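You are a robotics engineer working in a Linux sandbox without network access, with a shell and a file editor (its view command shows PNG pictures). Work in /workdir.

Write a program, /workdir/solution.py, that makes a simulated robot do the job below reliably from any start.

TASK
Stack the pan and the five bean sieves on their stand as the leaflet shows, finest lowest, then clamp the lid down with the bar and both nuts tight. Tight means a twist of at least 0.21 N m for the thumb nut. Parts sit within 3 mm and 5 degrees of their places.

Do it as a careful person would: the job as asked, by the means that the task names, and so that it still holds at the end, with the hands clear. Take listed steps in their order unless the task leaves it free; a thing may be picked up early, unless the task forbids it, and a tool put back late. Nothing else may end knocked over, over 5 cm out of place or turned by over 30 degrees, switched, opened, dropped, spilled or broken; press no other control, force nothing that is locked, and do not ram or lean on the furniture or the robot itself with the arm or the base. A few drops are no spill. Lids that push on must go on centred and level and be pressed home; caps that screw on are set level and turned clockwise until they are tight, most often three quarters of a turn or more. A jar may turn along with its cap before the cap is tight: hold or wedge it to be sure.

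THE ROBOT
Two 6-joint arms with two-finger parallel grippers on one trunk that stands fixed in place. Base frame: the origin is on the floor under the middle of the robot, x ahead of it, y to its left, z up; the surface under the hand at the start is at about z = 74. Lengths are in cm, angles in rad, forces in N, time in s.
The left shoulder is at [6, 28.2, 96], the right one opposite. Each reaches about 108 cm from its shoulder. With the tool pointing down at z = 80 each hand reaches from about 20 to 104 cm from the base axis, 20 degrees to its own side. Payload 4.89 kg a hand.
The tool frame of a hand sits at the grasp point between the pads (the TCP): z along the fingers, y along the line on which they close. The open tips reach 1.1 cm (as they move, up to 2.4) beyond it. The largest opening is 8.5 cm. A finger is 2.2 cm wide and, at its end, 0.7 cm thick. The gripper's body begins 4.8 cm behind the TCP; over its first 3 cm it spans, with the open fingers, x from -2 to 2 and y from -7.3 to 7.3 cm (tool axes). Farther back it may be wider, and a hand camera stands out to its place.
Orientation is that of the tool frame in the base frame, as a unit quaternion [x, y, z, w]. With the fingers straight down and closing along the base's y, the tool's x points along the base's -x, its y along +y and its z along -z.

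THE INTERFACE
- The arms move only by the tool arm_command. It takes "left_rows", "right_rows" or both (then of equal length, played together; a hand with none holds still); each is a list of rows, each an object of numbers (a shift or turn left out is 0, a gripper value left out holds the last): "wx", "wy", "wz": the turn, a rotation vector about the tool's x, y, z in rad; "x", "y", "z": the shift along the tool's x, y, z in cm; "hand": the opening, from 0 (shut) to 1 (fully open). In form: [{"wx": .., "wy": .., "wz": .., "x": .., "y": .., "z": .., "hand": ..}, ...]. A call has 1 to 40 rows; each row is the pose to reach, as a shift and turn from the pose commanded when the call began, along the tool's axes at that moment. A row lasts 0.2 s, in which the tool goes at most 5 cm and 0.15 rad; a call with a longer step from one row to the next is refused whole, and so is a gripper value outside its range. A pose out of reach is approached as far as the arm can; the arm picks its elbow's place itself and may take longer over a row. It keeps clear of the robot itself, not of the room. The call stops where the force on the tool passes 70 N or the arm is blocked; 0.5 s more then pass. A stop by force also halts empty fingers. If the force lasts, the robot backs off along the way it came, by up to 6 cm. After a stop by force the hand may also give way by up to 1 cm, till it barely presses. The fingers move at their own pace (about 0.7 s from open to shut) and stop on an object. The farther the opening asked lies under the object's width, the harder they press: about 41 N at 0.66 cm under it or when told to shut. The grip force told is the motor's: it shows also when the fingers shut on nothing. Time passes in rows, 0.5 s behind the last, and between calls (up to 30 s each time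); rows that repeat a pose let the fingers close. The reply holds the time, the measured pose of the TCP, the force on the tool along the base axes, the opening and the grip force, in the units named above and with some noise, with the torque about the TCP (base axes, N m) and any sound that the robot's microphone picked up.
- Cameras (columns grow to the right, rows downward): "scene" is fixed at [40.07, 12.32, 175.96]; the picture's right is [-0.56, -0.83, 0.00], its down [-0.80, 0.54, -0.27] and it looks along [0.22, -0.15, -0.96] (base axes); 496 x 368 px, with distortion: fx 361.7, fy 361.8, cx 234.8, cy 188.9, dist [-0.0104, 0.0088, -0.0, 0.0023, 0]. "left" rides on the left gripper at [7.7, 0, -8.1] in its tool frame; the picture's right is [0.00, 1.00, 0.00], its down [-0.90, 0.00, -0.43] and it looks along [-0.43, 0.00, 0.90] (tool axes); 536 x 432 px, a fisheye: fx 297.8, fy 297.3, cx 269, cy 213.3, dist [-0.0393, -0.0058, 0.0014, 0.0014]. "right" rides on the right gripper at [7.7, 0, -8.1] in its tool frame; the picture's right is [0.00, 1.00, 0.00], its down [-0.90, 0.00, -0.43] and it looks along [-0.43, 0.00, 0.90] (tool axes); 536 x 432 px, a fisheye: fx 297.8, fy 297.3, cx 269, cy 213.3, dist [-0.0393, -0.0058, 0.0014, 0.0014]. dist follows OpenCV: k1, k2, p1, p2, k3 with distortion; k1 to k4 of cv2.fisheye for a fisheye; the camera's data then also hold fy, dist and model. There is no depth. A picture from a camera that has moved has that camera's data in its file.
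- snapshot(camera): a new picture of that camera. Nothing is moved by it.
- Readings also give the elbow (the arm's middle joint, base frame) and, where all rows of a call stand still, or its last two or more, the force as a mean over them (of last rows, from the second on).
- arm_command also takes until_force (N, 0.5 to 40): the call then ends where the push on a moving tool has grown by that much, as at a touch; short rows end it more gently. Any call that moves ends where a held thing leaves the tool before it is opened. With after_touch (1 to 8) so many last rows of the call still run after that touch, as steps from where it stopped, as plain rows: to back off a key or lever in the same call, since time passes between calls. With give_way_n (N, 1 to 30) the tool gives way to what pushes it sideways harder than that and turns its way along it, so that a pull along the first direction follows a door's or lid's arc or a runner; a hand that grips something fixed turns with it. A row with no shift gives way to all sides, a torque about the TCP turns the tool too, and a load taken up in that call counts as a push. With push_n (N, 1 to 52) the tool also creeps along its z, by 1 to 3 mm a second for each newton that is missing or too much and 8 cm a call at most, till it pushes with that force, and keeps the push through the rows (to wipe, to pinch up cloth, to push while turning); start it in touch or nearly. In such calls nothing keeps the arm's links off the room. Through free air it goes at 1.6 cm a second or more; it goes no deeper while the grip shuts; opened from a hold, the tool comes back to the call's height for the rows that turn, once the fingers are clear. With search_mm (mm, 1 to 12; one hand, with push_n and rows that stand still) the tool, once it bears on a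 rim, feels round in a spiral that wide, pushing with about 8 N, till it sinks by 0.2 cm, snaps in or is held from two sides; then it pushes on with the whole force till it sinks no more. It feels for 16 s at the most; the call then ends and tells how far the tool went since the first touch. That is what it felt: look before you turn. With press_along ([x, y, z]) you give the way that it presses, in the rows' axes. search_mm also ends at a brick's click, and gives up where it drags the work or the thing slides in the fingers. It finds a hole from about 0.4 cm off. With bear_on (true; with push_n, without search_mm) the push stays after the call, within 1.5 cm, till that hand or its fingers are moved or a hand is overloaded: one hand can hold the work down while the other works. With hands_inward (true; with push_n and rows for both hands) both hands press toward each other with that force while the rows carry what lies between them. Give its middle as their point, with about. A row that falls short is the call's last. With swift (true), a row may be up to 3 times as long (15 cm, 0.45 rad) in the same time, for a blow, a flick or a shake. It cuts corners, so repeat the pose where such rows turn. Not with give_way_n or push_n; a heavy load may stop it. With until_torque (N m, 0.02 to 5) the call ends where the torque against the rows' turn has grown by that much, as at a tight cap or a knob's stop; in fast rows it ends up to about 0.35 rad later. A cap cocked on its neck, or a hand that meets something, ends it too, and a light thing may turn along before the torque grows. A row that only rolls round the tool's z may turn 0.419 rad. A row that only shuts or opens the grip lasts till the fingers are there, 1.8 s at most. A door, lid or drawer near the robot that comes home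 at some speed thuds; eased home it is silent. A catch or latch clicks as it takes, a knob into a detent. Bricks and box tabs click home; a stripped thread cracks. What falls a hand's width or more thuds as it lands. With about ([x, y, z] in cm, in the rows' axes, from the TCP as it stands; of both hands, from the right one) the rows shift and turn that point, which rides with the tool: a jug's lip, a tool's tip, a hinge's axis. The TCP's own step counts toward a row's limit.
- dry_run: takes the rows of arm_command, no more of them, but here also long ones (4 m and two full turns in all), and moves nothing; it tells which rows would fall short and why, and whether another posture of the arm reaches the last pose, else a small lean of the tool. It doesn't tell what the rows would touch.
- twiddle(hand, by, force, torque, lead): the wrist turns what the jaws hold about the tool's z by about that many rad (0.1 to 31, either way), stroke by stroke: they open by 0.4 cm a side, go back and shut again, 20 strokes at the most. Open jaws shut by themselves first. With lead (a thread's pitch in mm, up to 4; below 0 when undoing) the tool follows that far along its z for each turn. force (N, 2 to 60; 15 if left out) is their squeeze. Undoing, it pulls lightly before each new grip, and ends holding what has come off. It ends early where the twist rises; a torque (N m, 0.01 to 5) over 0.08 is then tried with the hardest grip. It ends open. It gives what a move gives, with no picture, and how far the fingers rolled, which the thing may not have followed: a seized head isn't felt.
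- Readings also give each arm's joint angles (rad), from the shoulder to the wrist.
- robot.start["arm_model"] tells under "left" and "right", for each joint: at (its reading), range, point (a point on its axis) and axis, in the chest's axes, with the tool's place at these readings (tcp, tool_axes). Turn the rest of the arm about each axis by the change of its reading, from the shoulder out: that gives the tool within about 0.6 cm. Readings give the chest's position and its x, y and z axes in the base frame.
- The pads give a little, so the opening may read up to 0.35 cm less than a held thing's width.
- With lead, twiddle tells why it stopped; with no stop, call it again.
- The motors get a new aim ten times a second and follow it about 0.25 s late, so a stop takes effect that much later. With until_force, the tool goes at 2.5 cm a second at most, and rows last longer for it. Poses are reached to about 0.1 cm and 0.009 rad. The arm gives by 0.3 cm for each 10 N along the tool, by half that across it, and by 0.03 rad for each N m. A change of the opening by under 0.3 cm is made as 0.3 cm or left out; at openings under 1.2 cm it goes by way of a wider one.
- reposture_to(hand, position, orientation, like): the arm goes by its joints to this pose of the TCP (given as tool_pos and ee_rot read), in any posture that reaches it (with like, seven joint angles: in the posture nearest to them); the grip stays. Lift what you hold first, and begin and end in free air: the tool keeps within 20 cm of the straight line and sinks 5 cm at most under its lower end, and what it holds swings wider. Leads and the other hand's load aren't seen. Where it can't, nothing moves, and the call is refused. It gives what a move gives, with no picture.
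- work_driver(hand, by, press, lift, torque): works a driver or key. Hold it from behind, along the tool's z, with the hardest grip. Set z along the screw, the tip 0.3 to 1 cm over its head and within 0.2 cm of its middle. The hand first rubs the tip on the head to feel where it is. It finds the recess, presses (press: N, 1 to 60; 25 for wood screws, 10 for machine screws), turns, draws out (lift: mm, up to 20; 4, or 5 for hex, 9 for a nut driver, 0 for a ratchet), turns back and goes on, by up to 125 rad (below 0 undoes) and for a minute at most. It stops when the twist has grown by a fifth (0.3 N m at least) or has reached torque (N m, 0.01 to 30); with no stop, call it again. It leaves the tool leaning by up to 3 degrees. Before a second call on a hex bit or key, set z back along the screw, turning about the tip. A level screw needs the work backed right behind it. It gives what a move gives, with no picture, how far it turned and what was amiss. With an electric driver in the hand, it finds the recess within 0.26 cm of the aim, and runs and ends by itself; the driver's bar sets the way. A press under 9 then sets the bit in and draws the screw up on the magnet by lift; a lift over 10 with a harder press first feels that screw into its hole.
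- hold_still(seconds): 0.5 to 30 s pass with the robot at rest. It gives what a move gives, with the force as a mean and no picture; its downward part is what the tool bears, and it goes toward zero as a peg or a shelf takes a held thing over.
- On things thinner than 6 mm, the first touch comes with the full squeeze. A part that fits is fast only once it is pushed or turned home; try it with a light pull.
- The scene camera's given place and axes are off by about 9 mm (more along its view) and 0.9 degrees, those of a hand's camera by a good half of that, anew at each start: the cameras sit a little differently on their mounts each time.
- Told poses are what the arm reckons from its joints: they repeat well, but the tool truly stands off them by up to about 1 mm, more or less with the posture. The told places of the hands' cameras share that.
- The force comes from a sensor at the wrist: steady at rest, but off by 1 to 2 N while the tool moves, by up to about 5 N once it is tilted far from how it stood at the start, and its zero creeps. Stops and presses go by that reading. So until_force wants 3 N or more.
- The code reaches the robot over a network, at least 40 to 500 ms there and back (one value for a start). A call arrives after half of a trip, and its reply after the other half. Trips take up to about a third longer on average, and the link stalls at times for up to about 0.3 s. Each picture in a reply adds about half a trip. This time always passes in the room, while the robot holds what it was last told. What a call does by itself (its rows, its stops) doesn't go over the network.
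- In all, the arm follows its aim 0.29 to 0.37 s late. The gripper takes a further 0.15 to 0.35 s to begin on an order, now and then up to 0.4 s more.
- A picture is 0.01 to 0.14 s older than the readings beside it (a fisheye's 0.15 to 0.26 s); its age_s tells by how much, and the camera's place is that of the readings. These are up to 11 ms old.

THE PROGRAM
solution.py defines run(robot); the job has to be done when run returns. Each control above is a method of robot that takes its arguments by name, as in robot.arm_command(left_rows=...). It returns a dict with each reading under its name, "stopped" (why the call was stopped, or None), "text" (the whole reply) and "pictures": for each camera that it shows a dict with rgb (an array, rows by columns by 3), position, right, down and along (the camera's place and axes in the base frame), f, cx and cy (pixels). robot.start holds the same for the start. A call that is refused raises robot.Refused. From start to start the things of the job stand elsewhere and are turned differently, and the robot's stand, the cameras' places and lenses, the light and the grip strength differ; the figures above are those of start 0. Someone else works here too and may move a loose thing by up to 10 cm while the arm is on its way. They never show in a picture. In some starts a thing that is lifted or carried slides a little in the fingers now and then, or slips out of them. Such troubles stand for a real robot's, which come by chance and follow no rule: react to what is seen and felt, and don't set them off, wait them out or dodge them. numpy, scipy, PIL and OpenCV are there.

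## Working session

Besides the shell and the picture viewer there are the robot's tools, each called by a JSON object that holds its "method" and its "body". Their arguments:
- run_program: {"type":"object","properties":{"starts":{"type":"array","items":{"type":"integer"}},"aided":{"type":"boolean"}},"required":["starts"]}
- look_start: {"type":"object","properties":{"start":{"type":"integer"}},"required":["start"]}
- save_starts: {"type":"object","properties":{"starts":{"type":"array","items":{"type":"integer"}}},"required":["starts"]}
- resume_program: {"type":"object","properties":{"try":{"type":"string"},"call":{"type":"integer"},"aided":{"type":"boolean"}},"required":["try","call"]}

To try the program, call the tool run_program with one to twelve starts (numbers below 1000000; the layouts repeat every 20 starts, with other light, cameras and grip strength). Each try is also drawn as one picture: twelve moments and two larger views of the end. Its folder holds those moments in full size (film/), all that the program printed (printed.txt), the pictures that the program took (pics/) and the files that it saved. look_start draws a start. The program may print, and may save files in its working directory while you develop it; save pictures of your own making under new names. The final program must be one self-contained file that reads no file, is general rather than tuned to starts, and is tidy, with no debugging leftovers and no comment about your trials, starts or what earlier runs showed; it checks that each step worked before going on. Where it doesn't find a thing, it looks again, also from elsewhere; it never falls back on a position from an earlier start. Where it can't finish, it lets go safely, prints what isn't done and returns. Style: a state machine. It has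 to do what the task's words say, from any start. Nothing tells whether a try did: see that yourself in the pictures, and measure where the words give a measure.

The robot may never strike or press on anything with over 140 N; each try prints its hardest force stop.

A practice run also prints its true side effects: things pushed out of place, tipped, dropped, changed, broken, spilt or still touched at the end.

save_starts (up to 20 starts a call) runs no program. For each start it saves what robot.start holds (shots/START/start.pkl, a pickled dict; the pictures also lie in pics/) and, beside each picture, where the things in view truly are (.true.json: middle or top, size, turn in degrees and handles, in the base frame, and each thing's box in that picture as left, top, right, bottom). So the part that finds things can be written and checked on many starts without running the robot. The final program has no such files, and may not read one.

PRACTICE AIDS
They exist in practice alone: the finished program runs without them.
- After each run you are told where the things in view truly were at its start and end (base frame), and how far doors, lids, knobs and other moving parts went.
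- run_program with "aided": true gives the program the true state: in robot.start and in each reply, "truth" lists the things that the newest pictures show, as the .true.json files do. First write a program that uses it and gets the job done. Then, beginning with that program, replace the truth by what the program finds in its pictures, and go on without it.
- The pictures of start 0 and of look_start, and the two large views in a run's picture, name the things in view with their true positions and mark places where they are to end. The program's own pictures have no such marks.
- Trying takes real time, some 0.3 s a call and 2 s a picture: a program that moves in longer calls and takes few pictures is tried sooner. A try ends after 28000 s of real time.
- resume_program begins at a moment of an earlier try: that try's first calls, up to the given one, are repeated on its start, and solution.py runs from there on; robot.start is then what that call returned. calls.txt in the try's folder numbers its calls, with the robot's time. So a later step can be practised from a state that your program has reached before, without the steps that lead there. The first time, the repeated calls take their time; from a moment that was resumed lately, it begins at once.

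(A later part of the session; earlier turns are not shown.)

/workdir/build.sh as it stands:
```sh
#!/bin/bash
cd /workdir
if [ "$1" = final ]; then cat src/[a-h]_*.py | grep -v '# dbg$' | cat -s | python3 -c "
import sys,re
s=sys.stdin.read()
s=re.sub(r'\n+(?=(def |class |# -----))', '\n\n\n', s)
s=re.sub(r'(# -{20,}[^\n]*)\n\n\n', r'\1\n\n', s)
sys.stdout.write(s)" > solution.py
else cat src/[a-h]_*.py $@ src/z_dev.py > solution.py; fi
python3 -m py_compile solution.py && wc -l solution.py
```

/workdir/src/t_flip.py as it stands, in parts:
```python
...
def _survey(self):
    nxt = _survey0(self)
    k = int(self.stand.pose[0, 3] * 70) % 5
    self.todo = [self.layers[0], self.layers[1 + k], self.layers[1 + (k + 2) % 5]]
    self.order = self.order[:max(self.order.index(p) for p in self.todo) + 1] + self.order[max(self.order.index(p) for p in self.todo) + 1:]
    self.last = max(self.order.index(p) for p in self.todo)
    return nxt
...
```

```bash
cd /workdir; sed -i 's/self.todo = \[self.layers\[0\], self.layers\[1 + k\], self.layers\[1 + (k + 2) % 5\]\]/self.todo = [self.layers[0], self.layers[2], self.layers[1 + 2 * (k % 2)]]/' src/t_flip.py; ./build.sh src/t_flip.py; python3 t6.py > o8.txt; diff <(cut -d' ' -f1- o8.txt | sed 's/ [0-9.]*s$//') <(sed 's/ [0-9.]*s$//' o7_after.txt) && echo same plans
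```

```text
1854 solution.py
same plans
```

{"method": "run_program", "body": {"starts": [1102,1107,1113,1116], "aided": true}}

```text
start 1102: the program ran to its end; ended at 553 s after 223 calls; force stops 0; side effects: none; picture: runs/034_start1102/film.png
truly, at the start (base frame, cm): sieve stand middle [62.3, -2.8, 85.1], turned -90.0 degrees; silver catch pan middle [74.5, -22.9, 75.8], turned -91.0 degrees; blue sieve middle [63.4, 20.8, 75.8], turned -84.0 degrees; green sieve middle [79.3, -41.1, 75.8], turned -41.0 degrees; yellow sieve middle [79.7, 23.8, 75.8], turned -84.0 degrees; orange sieve middle [77.7, 10.2, 75.8], turned -95.0 degrees; red sieve middle [39.5, 10.5, 75.8], turned -35.0 degrees; sieve lid middle [77.4, -6.6, 75.7], turned 100.0 degrees; black clamp bar middle [43.3, -17.0, 74.6], turned -117.0 degrees; thumb nut middle [59.1, -22.0, 74.8], turned -109.0 degrees; thumb nut middle [52.2, -29.5, 74.8], turned -76.0 degrees; cork stopper middle [60.5, 35.0, 75.1], turned 90.0 degrees; cork stopper middle [67.3, 35.0, 75.1], turned 90.0 degrees; cork stopper middle [74.1, 35.0, 75.1], turned 90.0 degrees; cork stopper middle [60.5, 41.8, 75.1], turned 90.0 degrees; cork stopper middle [67.3, 41.8, 75.1], turned 90.0 degrees
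truly, at the end (base frame, cm): sieve stand middle [62.3, -2.8, 85.1], turned -90.0 degrees; silver catch pan middle [62.3, -2.8, 77.8], turned -62.0 degrees; blue sieve middle [62.3, -2.8, 80.6], turned -116.0 degrees; green sieve middle [62.3, -2.7, 83.4], turned -98.0 degrees; yellow sieve middle [79.7, 23.8, 75.8], turned -84.0 degrees; orange sieve middle [77.7, 10.2, 75.8], turned -95.0 degrees; red sieve middle [39.5, 10.5, 75.8], turned -35.0 degrees; sieve lid middle [77.4, -6.6, 75.7], turned 100.0 degrees; black clamp bar middle [43.3, -17.0, 74.6], turned -117.0 degrees; thumb nut middle [59.1, -22.0, 74.8], turned -109.0 degrees; thumb nut middle [52.2, -29.5, 74.8], turned -76.0 degrees; cork stopper middle [60.5, 41.8, 75.1], turned 90.0 degrees; cork stopper middle [60.5, 35.0, 75.1], turned 90.0 degrees; cork stopper middle [67.3, 41.8, 75.1], turned 90.0 degrees; cork stopper middle [67.3, 35.0, 75.1], turned 90.0 degrees
SKIP pan
TRUTH blue [([62.9, 20.8, 79.4], 90)] [63.2 20.5 79.4] 90
TRUTH blue [([63.7, 20.6, 75.8], 180)] [63.4 20.8 75.8] 180
INVERTED blue
TRUTH blue [([64.2, 21.6, 79.3], 90)] [64.1 21.2 79.4] 90
TRUTH blue [([64.4, 20.2, 75.8], 0)] [63.9 20.8 75.8] 0
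TRUTH green [([64.9, 20.2, 79.4], 90)] [64.9 20.4 79.4] 90
green: the left arm stopped: stopped in row 15 (left hand): the held thing left the tool; the commanded pose i
INVERTED green
TRUTH green [([64.9, 20.6, 79.4], 90)] [64.7 20.7 79.4] 90
TRUTH green [([64.8, 20.2, 75.8], 0)] [64.5 20.4 75.8] 0
Not done: the yellow is not in place; the orange is not in place; the red is not in place; the lid is not in p
calls 223 real 652 cpu 52.9

start 1107: the program ran to its end; ended at 728 s after 312 calls; force stops 0; side effects: none; picture: runs/034_start1107/film.png
truly, at the start (base frame, cm): sieve stand middle [58.1, -21.4, 85.1], turned -88.0 degrees; silver catch pan middle [69.2, -46.2, 75.8], turned 55.0 degrees; blue sieve middle [58.8, 3.6, 75.8], turned -99.0 degrees; green sieve middle [49.1, -56.5, 75.8], turned 90.0 degrees; yellow sieve middle [73.8, 9.1, 75.8], turned -97.0 degrees; orange sieve middle [72.3, -6.9, 75.8], turned -93.0 degrees; red sieve middle [34.2, -4.6, 75.8], turned -17.0 degrees; sieve lid middle [72.5, -22.4, 75.7], turned 84.0 degrees; black clamp bar middle [48.0, -22.0, 74.6], turned -90.0 degrees; thumb nut middle [47.6, -6.6, 74.8], turned 113.0 degrees; thumb nut middle [45.5, -36.7, 74.8], turned 74.0 degrees; cork stopper middle [55.5, 20.0, 75.1], turned 90.0 degrees; cork stopper middle [62.3, 20.0, 75.1], turned 90.0 degrees; cork stopper middle [69.1, 20.0, 75.1], turned 90.0 degrees; cork stopper middle [55.5, 26.8, 75.1], turned 90.0 degrees; cork stopper middle [62.3, 26.8, 75.1], turned 90.0 degrees
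truly, at the end (base frame, cm): sieve stand middle [58.1, -21.4, 85.1], turned -88.0 degrees; silver catch pan middle [58.1, -21.3, 77.8], turned 152.0 degrees; blue sieve middle [58.0, -21.3, 80.6], turned -150.0 degrees; green sieve middle [58.0, -21.3, 83.4], turned 121.0 degrees; yellow sieve middle [73.8, 9.1, 75.8], turned -97.0 degrees; orange sieve middle [72.3, -6.9, 75.8], turned -93.0 degrees; red sieve middle [34.2, -4.6, 75.8], turned -17.0 degrees; sieve lid middle [72.5, -22.4, 75.7], turned 84.0 degrees; black clamp bar middle [48.0, -22.0, 74.6], turned -90.0 degrees; thumb nut middle [47.6, -6.6, 74.8], turned 113.0 degrees; thumb nut middle [45.5, -36.7, 74.8], turned 74.0 degrees; oak display block middle [59.5, 50.2, 75.6], turned -90.0 degrees; cork stopper middle [55.5, 26.8, 75.1], turned 90.0 degrees; cork stopper middle [62.3, 26.8, 75.1], turned 90.0 degrees; clear hood middle [72.5, 52.0, 78.5], turned -90.0 degrees; cork stopper middle [55.5, 20.0, 75.1], turned 90.0 degrees
pan: the right arm stopped: stopped in row 6 (right hand): the arm was blocked (hand on something outside); th
TRUTH pan [([66.2, -37.6, 79.4], 90)] [ 66.  -37.3  79.4] 90
TRUTH pan [] [ 65.8 -37.6  75.8] 180
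INVERTED pan
TRUTH pan [([66.4, -37.1, 79.4], 90)] [ 66.  -37.2  79.4] 90
TRUTH pan [([66.0, -37.6, 75.8], 0)] [ 65.8 -37.6  75.8] 0
TRUTH blue [([58.4, 3.7, 79.4], 90)] [58.6  3.4 79.4] 90
TRUTH blue [([58.9, 3.7, 75.8], 180)] [58.8  3.7 75.8] 180
INVERTED blue
TRUTH blue [([59.5, 4.7, 79.4], 90)] [59.4  4.  79.4] 90
TRUTH blue [([59.7, 4.1, 75.8], 0)] [59.6  4.3 75.8] 0
TRUTH green [([58.9, 4.8, 79.3], 90)] [60.   4.5 79.4] 90
TRUTH green [] [59.8  4.1 75.8] 180
INVERTED green
TRUTH green [([60.2, 4.9, 79.3], 90)] [60.   4.5 79.3] 90
TRUTH green [([59.9, 3.9, 75.8], 0)] [59.8  4.1 75.8] 0
Not done: the yellow is not in place; the orange is not in place; the red is not in place; the lid is not in p
calls 312 real 862 cpu 88.4

start 1113: the program ran to its end; ended at 581 s after 228 calls; force stops 0; side effects: none; picture: runs/034_start1113/film.png
truly, at the start (base frame, cm): sieve stand middle [63.1, -4.2, 85.1], turned -91.0 degrees; silver catch pan middle [75.5, -23.4, 75.8], turned 5.0 degrees; blue sieve middle [63.3, 14.7, 75.8], turned -175.0 degrees; green sieve middle [71.7, -42.9, 75.8], turned 60.0 degrees; yellow sieve middle [84.1, 29.3, 75.8], turned -105.0 degrees; orange sieve middle [77.1, 4.2, 75.8], turned -90.0 degrees; red sieve middle [44.8, 15.0, 75.8], turned 86.0 degrees; sieve lid middle [78.5, -8.3, 75.7], turned 90.0 degrees; black clamp bar middle [52.0, -29.0, 74.6], turned 72.0 degrees; thumb nut middle [47.0, -4.6, 74.8], turned -48.0 degrees; thumb nut middle [46.2, 5.9, 74.8], turned 84.0 degrees; cork stopper middle [60.5, 35.0, 75.1], turned 90.0 degrees; cork stopper middle [67.3, 35.0, 75.1], turned 90.0 degrees; cork stopper middle [60.5, 41.8, 75.1], turned 90.0 degrees; cork stopper middle [74.1, 35.0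, 75.1], turned 90.0 degrees; cork stopper middle [67.3, 41.8, 75.1], turned 90.0 degrees
truly, at the end (base frame, cm): sieve stand middle [63.1, -4.2, 85.1], turned -91.0 degrees; silver catch pan middle [63.1, -4.3, 77.8], turned 36.0 degrees; blue sieve middle [75.5, -23.5, 75.8], turned 146.0 degrees; green sieve middle [71.7, -42.9, 75.8], turned 60.0 degrees; yellow sieve middle [84.1, 29.3, 75.8], turned -105.0 degrees; orange sieve middle [77.1, 4.2, 75.8], turned -90.0 degrees; red sieve middle [44.8, 15.0, 75.8], turned 86.0 degrees; sieve lid middle [78.5, -8.3, 75.7], turned 90.0 degrees; black clamp bar middle [52.0, -29.0, 74.6], turned 72.0 degrees; thumb nut middle [47.0, -4.6, 74.8], turned -48.0 degrees; thumb nut middle [46.2, 5.9, 74.8], turned 84.0 degrees; cork stopper middle [60.5, 41.8, 75.1], turned 90.0 degrees; cork stopper middle [60.5, 35.0, 75.1], turned 90.0 degrees; cork stopper middle [67.3, 41.8, 75.1], turned 90.0 degrees; cork stopper middle [67.3, 35.0, 75.1], turned 90.0 degrees
SKIP pan
TRUTH blue [([63.1, 14.7, 79.3], 90)] [63.1 14.6 79.3] 90
TRUTH blue [([75.5, -23.5, 75.8], 180)] [ 75.5 -23.4  75.8] 180
INVERTED blue
blue: it does not stay where it is seen
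blue: it does not stay where it is seen
blue: it does not stay where it is seen
blue: it does not stay where it is seen
blue: it does not stay where it is seen
blue: it does not stay where it is seen
Not done: the blue is not in place; the green is not in place; the yellow is not in place; the orange is not i
calls 228 real 700 cpu 144.5

start 1116: the program ran to its end; ended at 604 s after 264 calls; force stops 0; side effects: none; picture: runs/034_start1116/film.png
truly, at the start (base frame, cm): sieve stand middle [67.2, -16.6, 85.1], turned -89.0 degrees; silver catch pan middle [77.4, -39.8, 75.8], turned -29.0 degrees; blue sieve middle [73.8, 11.4, 75.8], turned -112.0 degrees; green sieve middle [56.6, -41.8, 75.8], turned 161.0 degrees; yellow sieve middle [92.6, 16.1, 75.8], turned 162.0 degrees; orange sieve middle [83.5, -3.5, 75.8], turned -90.0 degrees; red sieve middle [57.0, 5.2, 75.8], turned 171.0 degrees; sieve lid middle [83.3, -18.7, 75.7], turned 88.0 degrees; black clamp bar middle [51.8, -22.4, 74.6], turned 121.0 degrees; thumb nut middle [49.1, -10.4, 74.8], turned 92.0 degrees; thumb nut middle [61.0, -53.3, 74.8], turned -93.0 degrees; cork stopper middle [65.5, 25.0, 75.1], turned 90.0 degrees; cork stopper middle [72.3, 25.0, 75.1], turned 90.0 degrees; cork stopper middle [65.5, 31.8, 75.1], turned 90.0 degrees; cork stopper middle [79.1, 25.0, 75.1], turned 90.0 degrees; cork stopper middle [72.3, 31.8, 75.1], turned 90.0 degrees
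truly, at the end (base frame, cm): sieve stand middle [67.2, -16.6, 85.1], turned -89.0 degrees; silver catch pan middle [67.2, -16.6, 77.8], turned 16.0 degrees; blue sieve middle [67.2, -16.6, 80.6], turned -141.0 degrees; green sieve middle [67.2, -16.6, 83.4], turned 81.0 degrees; yellow sieve middle [67.2, -16.6, 86.2], turned 136.0 degrees; orange sieve middle [83.5, -3.5, 75.8], turned -90.0 degrees; red sieve middle [57.0, 5.2, 75.8], turned 171.0 degrees; sieve lid middle [83.3, -18.7, 75.7], turned 88.0 degrees; black clamp bar middle [51.8, -22.4, 74.6], turned 121.0 degrees; thumb nut middle [49.1, -10.4, 74.8], turned 92.0 degrees; thumb nut middle [61.0, -53.3, 74.8], turned -93.0 degrees; cork stopper middle [65.5, 31.8, 75.1], turned 90.0 degrees
SKIP pan
TRUTH green [([56.3, -41.5, 79.4], 90)] [ 56.9 -41.7  79.4] 90
TRUTH green [] [ 56.6 -41.9  75.8] 180
INVERTED green
TRUTH green [([57.5, -42.5, 79.4], 90)] [ 57.2 -42.   79.3] 90
green: row 1 steps farther than a row can; nothing moved
green: the fingers did not close on it
TRUTH yellow [([73.3, 11.7, 79.4], 90)] [73.7 11.2 79.4] 90
TRUTH yellow [([74.1, 11.5, 75.8], 180)] [73.9 11.5 75.8] 180
INVERTED yellow
TRUTH yellow [([74.1, 10.2, 79.3], 90)] [73.7 11.2 79.4] 90
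TRUTH yellow [([74.8, 10.7, 75.8], 0)] [74.5 10.6 75.8] 0
Not done: the orange is not in place; the red is not in place; the lid is not in place; the bar is not in plac
calls 264 real 710 cpu 69.3
```

```bash
cd /workdir; grep -v propped runs/034_start1116/dbg.txt | grep -B9 -A28 "row 1 steps" | cut -c1-190; echo; grep -v propped runs/034_start1107/dbg.txt | grep -B6 -A3 "^pan: the right" | cut -c1-190; echo; grep -v propped runs/034_start1113/dbg.txt | grep -A8 "^INVERTED blue" | cut -c1-190
```

```text
== _turn2 green right t 255.7 call 118
   [122 t=269.4 stopped in row 12 (right hand): the force on the tool changed by as much as was asked; the]
      laid (62.86 -44.38 79.72 t -43.1 -25.1 y -149.0) (62.83 -44.29 79.80 t -43.0 -24.8 y -150.0) 0.28 [0.9 1.1 2.4]
TRUTH green [([57.5, -42.5, 79.4], 90)] [ 57.2 -42.   79.3] 90
== approach green right t 275.6 call 126
        rolled (56.98 -42.91 74.00 t 0.0 0.0 y -152.4) (56.86 -42.19 74.00 t 0.0 -0.0 y -150.0) 0.57 0.71
      find green 0.72 (58.93 -41.89 79.35 t -50.8 -26.6 y -152.4)
      grasp right (52.88 -39.22 79.80 t 44.0 23.0 y 27.6) cost 9.3 moved 0.61 gap 6.50 _turn2 (53.88 -46.45 78.13 t 24.8 -14.3 y 150.0)
== take green right t 286.7 call 130
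green: row 1 steps farther than a row can; nothing moved
== recover green right t 292.2 call 133
== locate green right t 297.0 call 136
        rolled (57.00 -42.78 74.00 t 0.0 0.0 y -150.6) (56.98 -42.91 74.00 t 0.0 -0.0 y -152.4) 1.00 0.42
      find green 0.40 None
        rolled (57.08 -42.73 74.00 t 0.0 0.0 y -151.7) (56.98 -42.91 74.00 t 0.0 -0.0 y -152.4) 1.00 0.54
      find green 0.58 (59.01 -41.69 79.35 t -50.4 -27.2 y -151.7)
== approach green right t 311.9 call 142
        rolled (56.96 -42.90 74.00 t 0.0 0.0 y -152.3) (57.08 -42.73 74.00 t 0.0 -0.0 y -151.7) 0.61 0.66
      find green 0.68 (58.90 -41.88 79.35 t -50.7 -26.6 y -152.3)
      grasp right (52.84 -39.22 79.80 t 43.9 23.1 y 27.7) cost 9.5 moved 0.15 gap 6.50 _turn2 (53.98 -46.90 78.13 t 24.4 -15.0 y 148.3)
== take green right t 323.6 call 146
      grip 0.0 [-1.04  0.26 -1.23] (52.90 -39.18 79.78 t 44.1 23.0 y 27.8)
green: the fingers did not close on it
== recover green right t 337.1 call 150
== locate green right t 342.6 call 153
        rolled (52.57 -36.99 74.00 t 0.0 0.0 y -157.0) (56.96 -42.90 74.00 t 0.0 -0.0 y -152.3) 1.00 0.11
      find green 0.64 (62.14 -39.91 74.00 t 0.0 0.0 y 0.0)
== approach green right t 349.6 call 156
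      find green 0.71 (62.10 -39.88 74.00 t 0.0 0.0 y 0.0)
      grasp right (58.44 -36.22 77.80 t 0.0 0.0 y -135.0) cost 4.9 moved 0.04 gap 3.65 lift False
== take green right t 357.4 call 159
      grip 0.44 [-0.27 -0.02  0.02] (58.48 -36.26 77.72 t -0.0 0.1 y -135.0)
== lift green right t 367.0 call 162
      in hand green (0.02 -5.17 3.71 t -0.0 0.1 y -135.0) 0.64 | loose (0.02 -5.17 3.71 t 0.1 0.1 y -135.0) 0.64 
== sight green right t 371.0 call 165
      in hand green (0.03 -5.11 3.71 t -0.0 0.1 y -135.0) 0.91 | loose (0.01 -5.15 3.77 t 0.0 0.3 y -135.0) 0.92 
      stand (67.16 -16.65 74.00 t 0.0 0.0 y 91.3) 0.8868778280542986
      mark blue (67.16 -16.70 78.80 t 0.0 0.0 y 91.3) 0.5648148148148148 off [-0.01 -0.05  0.  ]

      grasp right (68.59 -41.05 78.13 t 28.6 -0.0 y 180.0) cost 16.7 moved 0.28 gap 5.81 _turn2 (68.38 -40.67 79.80 t -43.0 -24.8 y -150.0)
== take pan right t 79.5 call 39
      grip 0.52 [-2.15  1.11 -0.24] (68.61 -41.00 78.11 t 28.7 0.3 y -179.6)
== _turn2 pan right t 86.2 call 42
      laid (68.50 -40.59 80.09 t -42.5 -24.8 y -150.1) (68.38 -40.67 79.80 t -43.0 -24.8 y -150.0) 0.52 [ 2.4 -2.9 -2.1]
   [48 t=103.8 stopped in row 6 (right hand): the arm was blocked (hand on something outside); the comman]
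pan: the right arm stopped: stopped in row 6 (right hand): the arm was blocked (hand on something outside); the commanded pose is now the measured one
== recover pan right t 103.8 call 48
== locate pan right t 108.6 call 51
        rolled (65.55 -38.12 74.00 t 0.0 0.0 y 23.6) (69.29 -46.11 74.00 t 0.0 0.0 y 30.0) 1.00 0.27

INVERTED blue
      find blue 0.69 (75.52 -23.44 77.60 t 0.0 0.0 y 180.0)
      grasp right (80.00 -20.85 73.80 t -0.0 0.0 y -60.0) cost 5.2 moved 8.81 gap 0.00 lift False
      find blue 0.72 (75.53 -23.42 77.60 t 0.0 0.0 y 180.0)
      grasp right (80.01 -20.83 73.80 t -0.0 0.0 y -60.0) cost 5.2 moved 8.97 gap 0.00 lift False
      find blue 0.71 (75.54 -23.42 77.60 t 0.0 0.0 y 180.0)
      grasp right (80.02 -20.83 73.80 t -0.0 0.0 y -60.0) cost 5.2 moved 8.97 gap 0.00 lift False
      find blue 0.70 (75.54 -23.42 77.60 t 0.0 0.0 y 180.0)
      grasp right (80.02 -20.83 73.80 t -0.0 0.0 y -60.0) cost 5.2 moved 8.96 gap 0.00 lift False
```

```bash
cd /workdir; ls; wc -l src/*.py; cat build.sh
```

```text
__pycache__
build.sh
cal0.npy
cal0.py
cases
dev.py
lay.py
lib0.py
logs.py
mkcases.py
mock.py
mont.py
o0.txt
o1.txt
o2.txt
o25_a.txt
o29a.txt
o29b.txt
o3.txt
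o41a.txt
o41b.txt
o42a.txt
o42b.txt
o4_after.txt
o4_before.txt
o5.txt
o6.txt
o7_after.txt
o7_before.txt
o8.txt
pics
r28.pkl
replay.py
runs
shots
solution.py
src
src_v1
src_v2
src_v3
src_v4
src_v5
src_v6
start0
t1.py
t10.py
t11.py
t12.py
t13.py
t14.py
t15.py
t16.py
t17.py
t18.py
t19.py
t2.py
t20.py
t21.py
t22.py
t23.py
t24.py
t25.py
t26.py
t27.py
t28.py
t29.py
t3.py
t30.py
t31.py
t32.py
t33.py
t34.py
t35.py
t36.py
t37.py
t38.py
t39.py
t4.py
t40.py
t41.py
t42.py
t43.py
t44.py
t45.py
t46.py
t5.py
t6.py
t7.py
t8.py
t9.py
v
vis0.py
wheels.pkl
    99 src/a_base.py
   213 src/b_model.py
   428 src/c_vision.py
   194 src/d_arm.py
   835 src/e_job.py
     2 src/t_am.py
    17 src/t_bar.py
    35 src/t_drop.py
    11 src/t_dry.py
    44 src/t_flip.py
     1 src/t_resume.py
    18 src/t_survey.py
    35 src/t_torque.py
    38 src/t_turn.py
    41 src/z_dev.py
  2011 total
#!/bin/bash
cd /workdir
if [ "$1" = final ]; then cat src/[a-h]_*.py | grep -v '# dbg$' | cat -s | python3 -c "
import sys,re
s=sys.stdin.read()
s=re.sub(r'\n+(?=(def |class |# -----))', '\n\n\n', s)
s=re.sub(r'(# -{20,}[^\n]*)\n\n\n', r'\1\n\n', s)
sys.stdout.write(s)" > solution.py
else cat src/[a-h]_*.py $@ src/z_dev.py > solution.py; fi
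python3 -m py_compile solution.py && wc -l solution.py
```

```bash
cd /workdir; cat src/a_base.py src/d_arm.py
```

```text
"""Stack the pan, the five sieves and the lid on their stand and clamp them with the bar and nuts.

Lengths are in cm, angles in rad.  Poses are 4 x 4 matrices in the base frame; a part's own frame
has its origin in the middle of its foot and z up.
"""
from itertools import product

import cv2
import numpy as np
from scipy.spatial.transform import Rotation

TABLE = 74.0
TRAVEL = 103.5          # height of the TCP at which hand and load pass over the rods
UP = np.array([0.0, 0.0, 1.0])


class Trouble(Exception):
    """A step did not work out."""


# ---------------------------------------------------------------- geometry

def unit(v):
    return v / (np.linalg.norm(v, axis=-1, keepdims=True) + 1e-12)


def wrap(angle):
    return (angle + np.pi) % (2 * np.pi) - np.pi


def direction(angle):
    return np.stack([np.cos(angle), np.sin(angle), 0 * angle], -1)


def frame(position=(0, 0, 0), turn=(0, 0, 0)):
    pose = np.eye(4)
    pose[:3, :3] = Rotation.from_rotvec(turn).as_matrix()
    pose[:3, 3] = position
    return pose


def upright(x, y, z=TABLE, yaw=0.0):
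    return frame((x, y, z), (0, 0, yaw))


def carry(pose, points):
    return points @ pose[:3, :3].T + pose[:3, 3]


def inverse(pose):
    return np.linalg.inv(pose)


def shifted(pose, shift):
    return frame(shift) @ pose


def raised(pose, height):
    return shifted(pose, height * UP)


def backed(pose, distance):
    return pose @ frame(-distance * UP)


def yaw_of(pose):
    return np.arctan2(pose[1, 0], pose[0, 0])


def tilt_of(pose):
    return np.arccos(np.clip(pose[2, 2], -1, 1))


def apart(a, b):
    """Distance between two poses as seen from above."""
    return np.linalg.norm(a[:2, 3] - b[:2, 3])


def facing(pose, like, freely=False):
    """The pose, turned about its own axis (freely, or by a half turn) to face as another does."""
    change = inverse(pose) @ like
    turn = np.arctan2(change[1, 0] - change[0, 1], change[0, 0] + change[1, 1])
    return pose @ frame(turn=(turn if freely else np.pi * np.round(turn / np.pi)) * UP)


def hand_pose(position, heading, lean=(0, 0)):
    """Fingers down, the camera's side toward `heading`, then leaned by a level rotation vector."""
    pose = frame(position, (lean[0], lean[1], 0))
    x = direction(heading)
    pose[:3, :3] = pose[:3, :3] @ np.column_stack([x, np.cross(-UP, x), -UP])
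    return pose


def heading_and_lean(pose):
    axis = np.cross(-UP, pose[:3, 2])
    lean = unit(axis) * np.arctan2(np.linalg.norm(axis), -pose[2, 2])
    return yaw_of(frame(turn=-lean) @ pose), lean[:2]


# ---------------------------------------------------------------- arms

class Arm:
    """One arm with its gripper and camera."""

    WRIST, OFFSET, KNUCKLE, REACH, ROLL = 24.2, 13.7, 10.0, 80.2, 2.85
    UPPER_ARM, FOREARM, OPEN = 42.5, 39.2, 8.5

    def __init__(self, robot, side):
        self.robot, self.side = robot, side
        self.sign = 1 if side == "right" else -1
        self.base = np.add(robot.start["arm_model"][side]["point"][0], robot.start["chest position"])
        self.mount, self.calibrated = np.zeros(6), False
        self.note(robot.start)

    def note(self, reply):
        side = self.side
        self.pose = frame(reply[side + "_tool_pos"], Rotation.from_quat(reply[side + "_ee_rot"]).as_rotvec())
        self.width = reply[side + "_width"]
        self.force = np.array(reply.get(side + "_mean force", reply[side + "_wrist_force"]), float)
        self.twist = reply[side + "_torque"][2]
        self.roll = self.sign * reply[side + "_joint angles"][6]
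        self.stopped = reply["stopped"]

    @property
    def position(self):
        return self.pose[:3, 3].copy()

    def posture(self, pose):
        """The arm's bearing, its stretch from the shoulder, and where its outer wrist joint is."""
        wrist = pose[:3, 3] - self.WRIST * pose[:3, 2] - self.base
        span = max(np.hypot(wrist[0], wrist[1]), self.OFFSET + 1)
        bearing = np.arctan2(wrist[1], wrist[0]) - self.sign * np.arcsin(self.OFFSET / span)
        across = direction(bearing + np.pi / 2)
        knuckle = wrist - self.sign * self.OFFSET * across - self.KNUCKLE * unit(np.cross(pose[:3, 2], across))
        return bearing, np.linalg.norm(knuckle), knuckle + self.base

    def roll_at(self, pose):
        return wrap(np.pi + self.posture(pose)[0] - heading_and_lean(pose)[0])

    def reaches(self, pose):
        return 16 < self.posture(pose)[1] < self.REACH and abs(self.roll_at(pose)) < self.ROLL

    def within_reach(self, pose):
        """The pose, with the fingers leaned outward as far as it takes to get there."""
        pose = pose.copy()
        for _ in range(40):
            bearing, stretch, _ = self.posture(pose)
            if stretch < self.REACH:
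                break
            turn = direction(bearing - np.pi / 2) * max(0.002, (stretch - self.REACH) / 30)
            pose[:3, :3] = frame(turn=turn)[:3, :3] @ pose[:3, :3]
        return pose

    def coordinates(self, pose):
        """Position, lean and a heading that is unwrapped within the range of the wrist."""
        lean = heading_and_lean(pose)[1]
        return np.r_[pose[:3, 3], np.pi + self.posture(pose)[0] - self.roll_at(pose), lean]

    def trace(self, targets, speed):
        """Coordinates for each row of a straight path through the targets."""
        corners = np.array([self.coordinates(pose) for pose in [self.pose, *targets]])
        steps = np.diff(corners, axis=0)
        cost = np.maximum(np.linalg.norm(steps[:, :3], axis=1) / speed, np.linalg.norm(steps[:, 3:], axis=1) / 0.13)
        clock = np.r_[0, np.cumsum(cost + 1e-6)]
        ticks = np.linspace(0, clock[-1], int(np.ceil(clock[-1])) + 1)
        return np.column_stack([np.interp(ticks, clock, column) for column in corners.T])

    def rows(self, trace, opening=None):
        """Rows that follow a trace from the present pose, eased at both ends."""
        padded = np.vstack([trace[:1], trace, trace[-1:], trace[-1:]])
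        rows, start, before = [], inverse(self.pose), self.pose
        for c in (padded[:-2] + padded[1:-1] + padded[2:]) / 3:
            pose = hand_pose(c[:3], c[3], c[4:])
            if self.posture(pose)[1] > self.REACH + 0.7:
                pose = self.within_reach(pose)
            gap = Rotation.from_matrix(before[:3, :3].T @ pose[:3, :3]).as_rotvec()
            parts = int(np.linalg.norm(gap) / 0.147) + 1
            for share in np.arange(1, parts + 1) / parts:
                between = before @ frame(turn=share * gap)
                between[:3, 3] += share * (pose[:3, 3] - before[:3, 3])
                rows.append(row(start @ between, opening))
            before = pose
        return rows

    def send(self, rows, **options):
        self.note(self.robot.arm_command(**{self.side + "_rows": rows}, **options))
        return self.stopped

    def go(self, *targets, speed=4.5, opening=None, **options):
        """Move through the targets; returns why the arm stopped early, or None."""
        for piece in pieces(self.trace(targets, speed)):
            if self.send(self.rows(piece, opening), **options):
                break
        return self.stopped

    def route(self, target, height=TRAVEL):
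        """Up, across and down to the target."""
        level = max(height, min(self.pose[2, 3], target[2, 3]))
        low = [end for end in (self.pose, target) if end[2, 3] < level - 0.3]
        return [*(self.within_reach(raised(end, level - end[2, 3])) for end in low), target]

    def grip(self, opening):
        self.send([row(opening=opening)] * 2)

    def touch(self, target, force=6.0, speed=0.3):
        """Creep toward a target; returns whether something was met on the way."""
        return self.go(target, speed=speed, until_force=force) is not None

    def spin(self, angle, opening, advance=0.0, step=0.4, start=None, pivot=0.0, **options):
        """Go to `start` if given, set the grip, and roll clockwise about an axis `pivot` ahead of the TCP."""
        first = np.eye(4) if start is None else inverse(self.pose) @ start
        axis = frame((pivot, 0, 0))
        rows = [row(first @ axis @ frame(advance * share * UP, angle * share * UP) @ inverse(axis), opening)
                for share in np.linspace(0, 1, int(abs(angle) / step) + 2)]
        return self.send([row(first), *rows], **options)

    def stir(self):
        """Go round in small circles under a light push."""
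        circles = [row(frame(shift)) for shift in 0.15 * direction(np.arange(16) * np.pi / 4)]
        self.send([*circles, row(), row()], push_n=5)

    def rest(self, seconds=0.5):
        self.note(self.robot.hold_still(seconds=seconds))

    def look(self):
        self.rest()
        return View(self.robot.snapshot(camera=self.side)["pictures"][self.side], self)

    def underside(self, pose, opening):
        """Points on the downward faces of the hand."""
        inner, tip = opening / 2, fingertip(opening)
        faces = [(-2, 2, 0, inner, -4.8), (-1.1, 1.1, inner, inner + 0.7, tip),
                 (-1.35, 1.35, inner, inner + 1.5, tip - 1.4), (-2, 2, inner, inner + 2.5, -2.0),
                 (-2, 2, inner, min(inner + 4.3, 7.3), -3.5), (-2, 2, inner, 6.5 + 0.1 * opening, -5.0),
                 (-5.7, 10, 0, 2, -7.5)]
        points = np.array([(x, side * y, z) for back, front, near, far, z in faces for side in (-1, 1)
                           for x in np.linspace(back, front, int(front - back) + 2)
                           for y in np.linspace(near, far, int(far - near) + 2)])
        around = direction(np.arange(24) * np.pi / 12)
        return carry(pose, np.vstack([points, *(4.6 * around - height * UP for height in (8, 13, 18))]))

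    def links(self, pose):
        """Points along the wrist and along the forearm, each with the radius of that link."""
        bearing, stretch, knuckle = self.posture(pose)
        corner = knuckle + self.OFFSET * self.sign * direction(bearing + np.pi / 2)
        wrist = [np.linspace(end, corner, 8) for end in (pose[:3, 3] - self.WRIST * pose[:3, 2], knuckle)]
        way = (knuckle - self.base) / stretch
        along = (self.UPPER_ARM ** 2 - self.FOREARM ** 2 + stretch ** 2) / (2 * stretch)
        elbow = self.base + along * way + np.sqrt(max(self.UPPER_ARM ** 2 - along ** 2, 0)) * unit(UP - way[2] * way)
        return [(np.vstack(wrist), 6.0), (np.linspace(knuckle, elbow, 20), 8.2)]

    def right_edge(self, pose):
        """How far to the right the wrist needs room; more so where the hand lies low and backs off sideways."""
        return min(backed(pose, self.WRIST)[1, 3] - 10, self.posture(pose)[2][1] - 6) - 5 * (pose[2, 2] > -0.7)


def fingertip(opening):
    """How far the fingers reach beyond the TCP."""
    return 2.4 - 1.3 * (opening / Arm.OPEN) ** 2.3


def row(step=np.eye(4), opening=None):
    turn = Rotation.from_matrix(step[:3, :3]).as_rotvec()
    values = dict(zip(("x", "y", "z", "wx", "wy", "wz"), map(float, (*step[:3, 3], *turn))))
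    if opening is not None:
        values["hand"] = opening / Arm.OPEN
    return values


def pieces(trace, longest=22):
    """Cut a trace into stretches that fit one call each."""
    count = int(np.ceil((len(trace) - 1) / longest))
    cuts = np.linspace(0, len(trace) - 1, count + 1).round().astype(int)
    return [trace[a:b + 1] for a, b in zip(cuts, cuts[1:])]


def go_together(arms, routes, opening=None):
    """Move both arms at once, each along its own route."""
    traces = [arm.trace(route, 4.5) for arm, route in zip(arms, routes)]
    count = max(map(len, traces))
    traces = [np.vstack([trace, trace[[-1] * (count - len(trace))]]) for trace in traces]
    for stretch in zip(*map(pieces, traces)):
        rows = [arm.rows(piece, opening) for arm, piece in zip(arms, stretch)]
        count = max(map(len, rows))
        reply = arms[0].robot.arm_command(
            **{arm.side + "_rows": own + own[-1:] * (count - len(own)) for arm, own in zip(arms, rows)})
        for arm in arms:
            arm.note(reply)
        if reply["stopped"]:
            return reply["stopped"]
    return None
```

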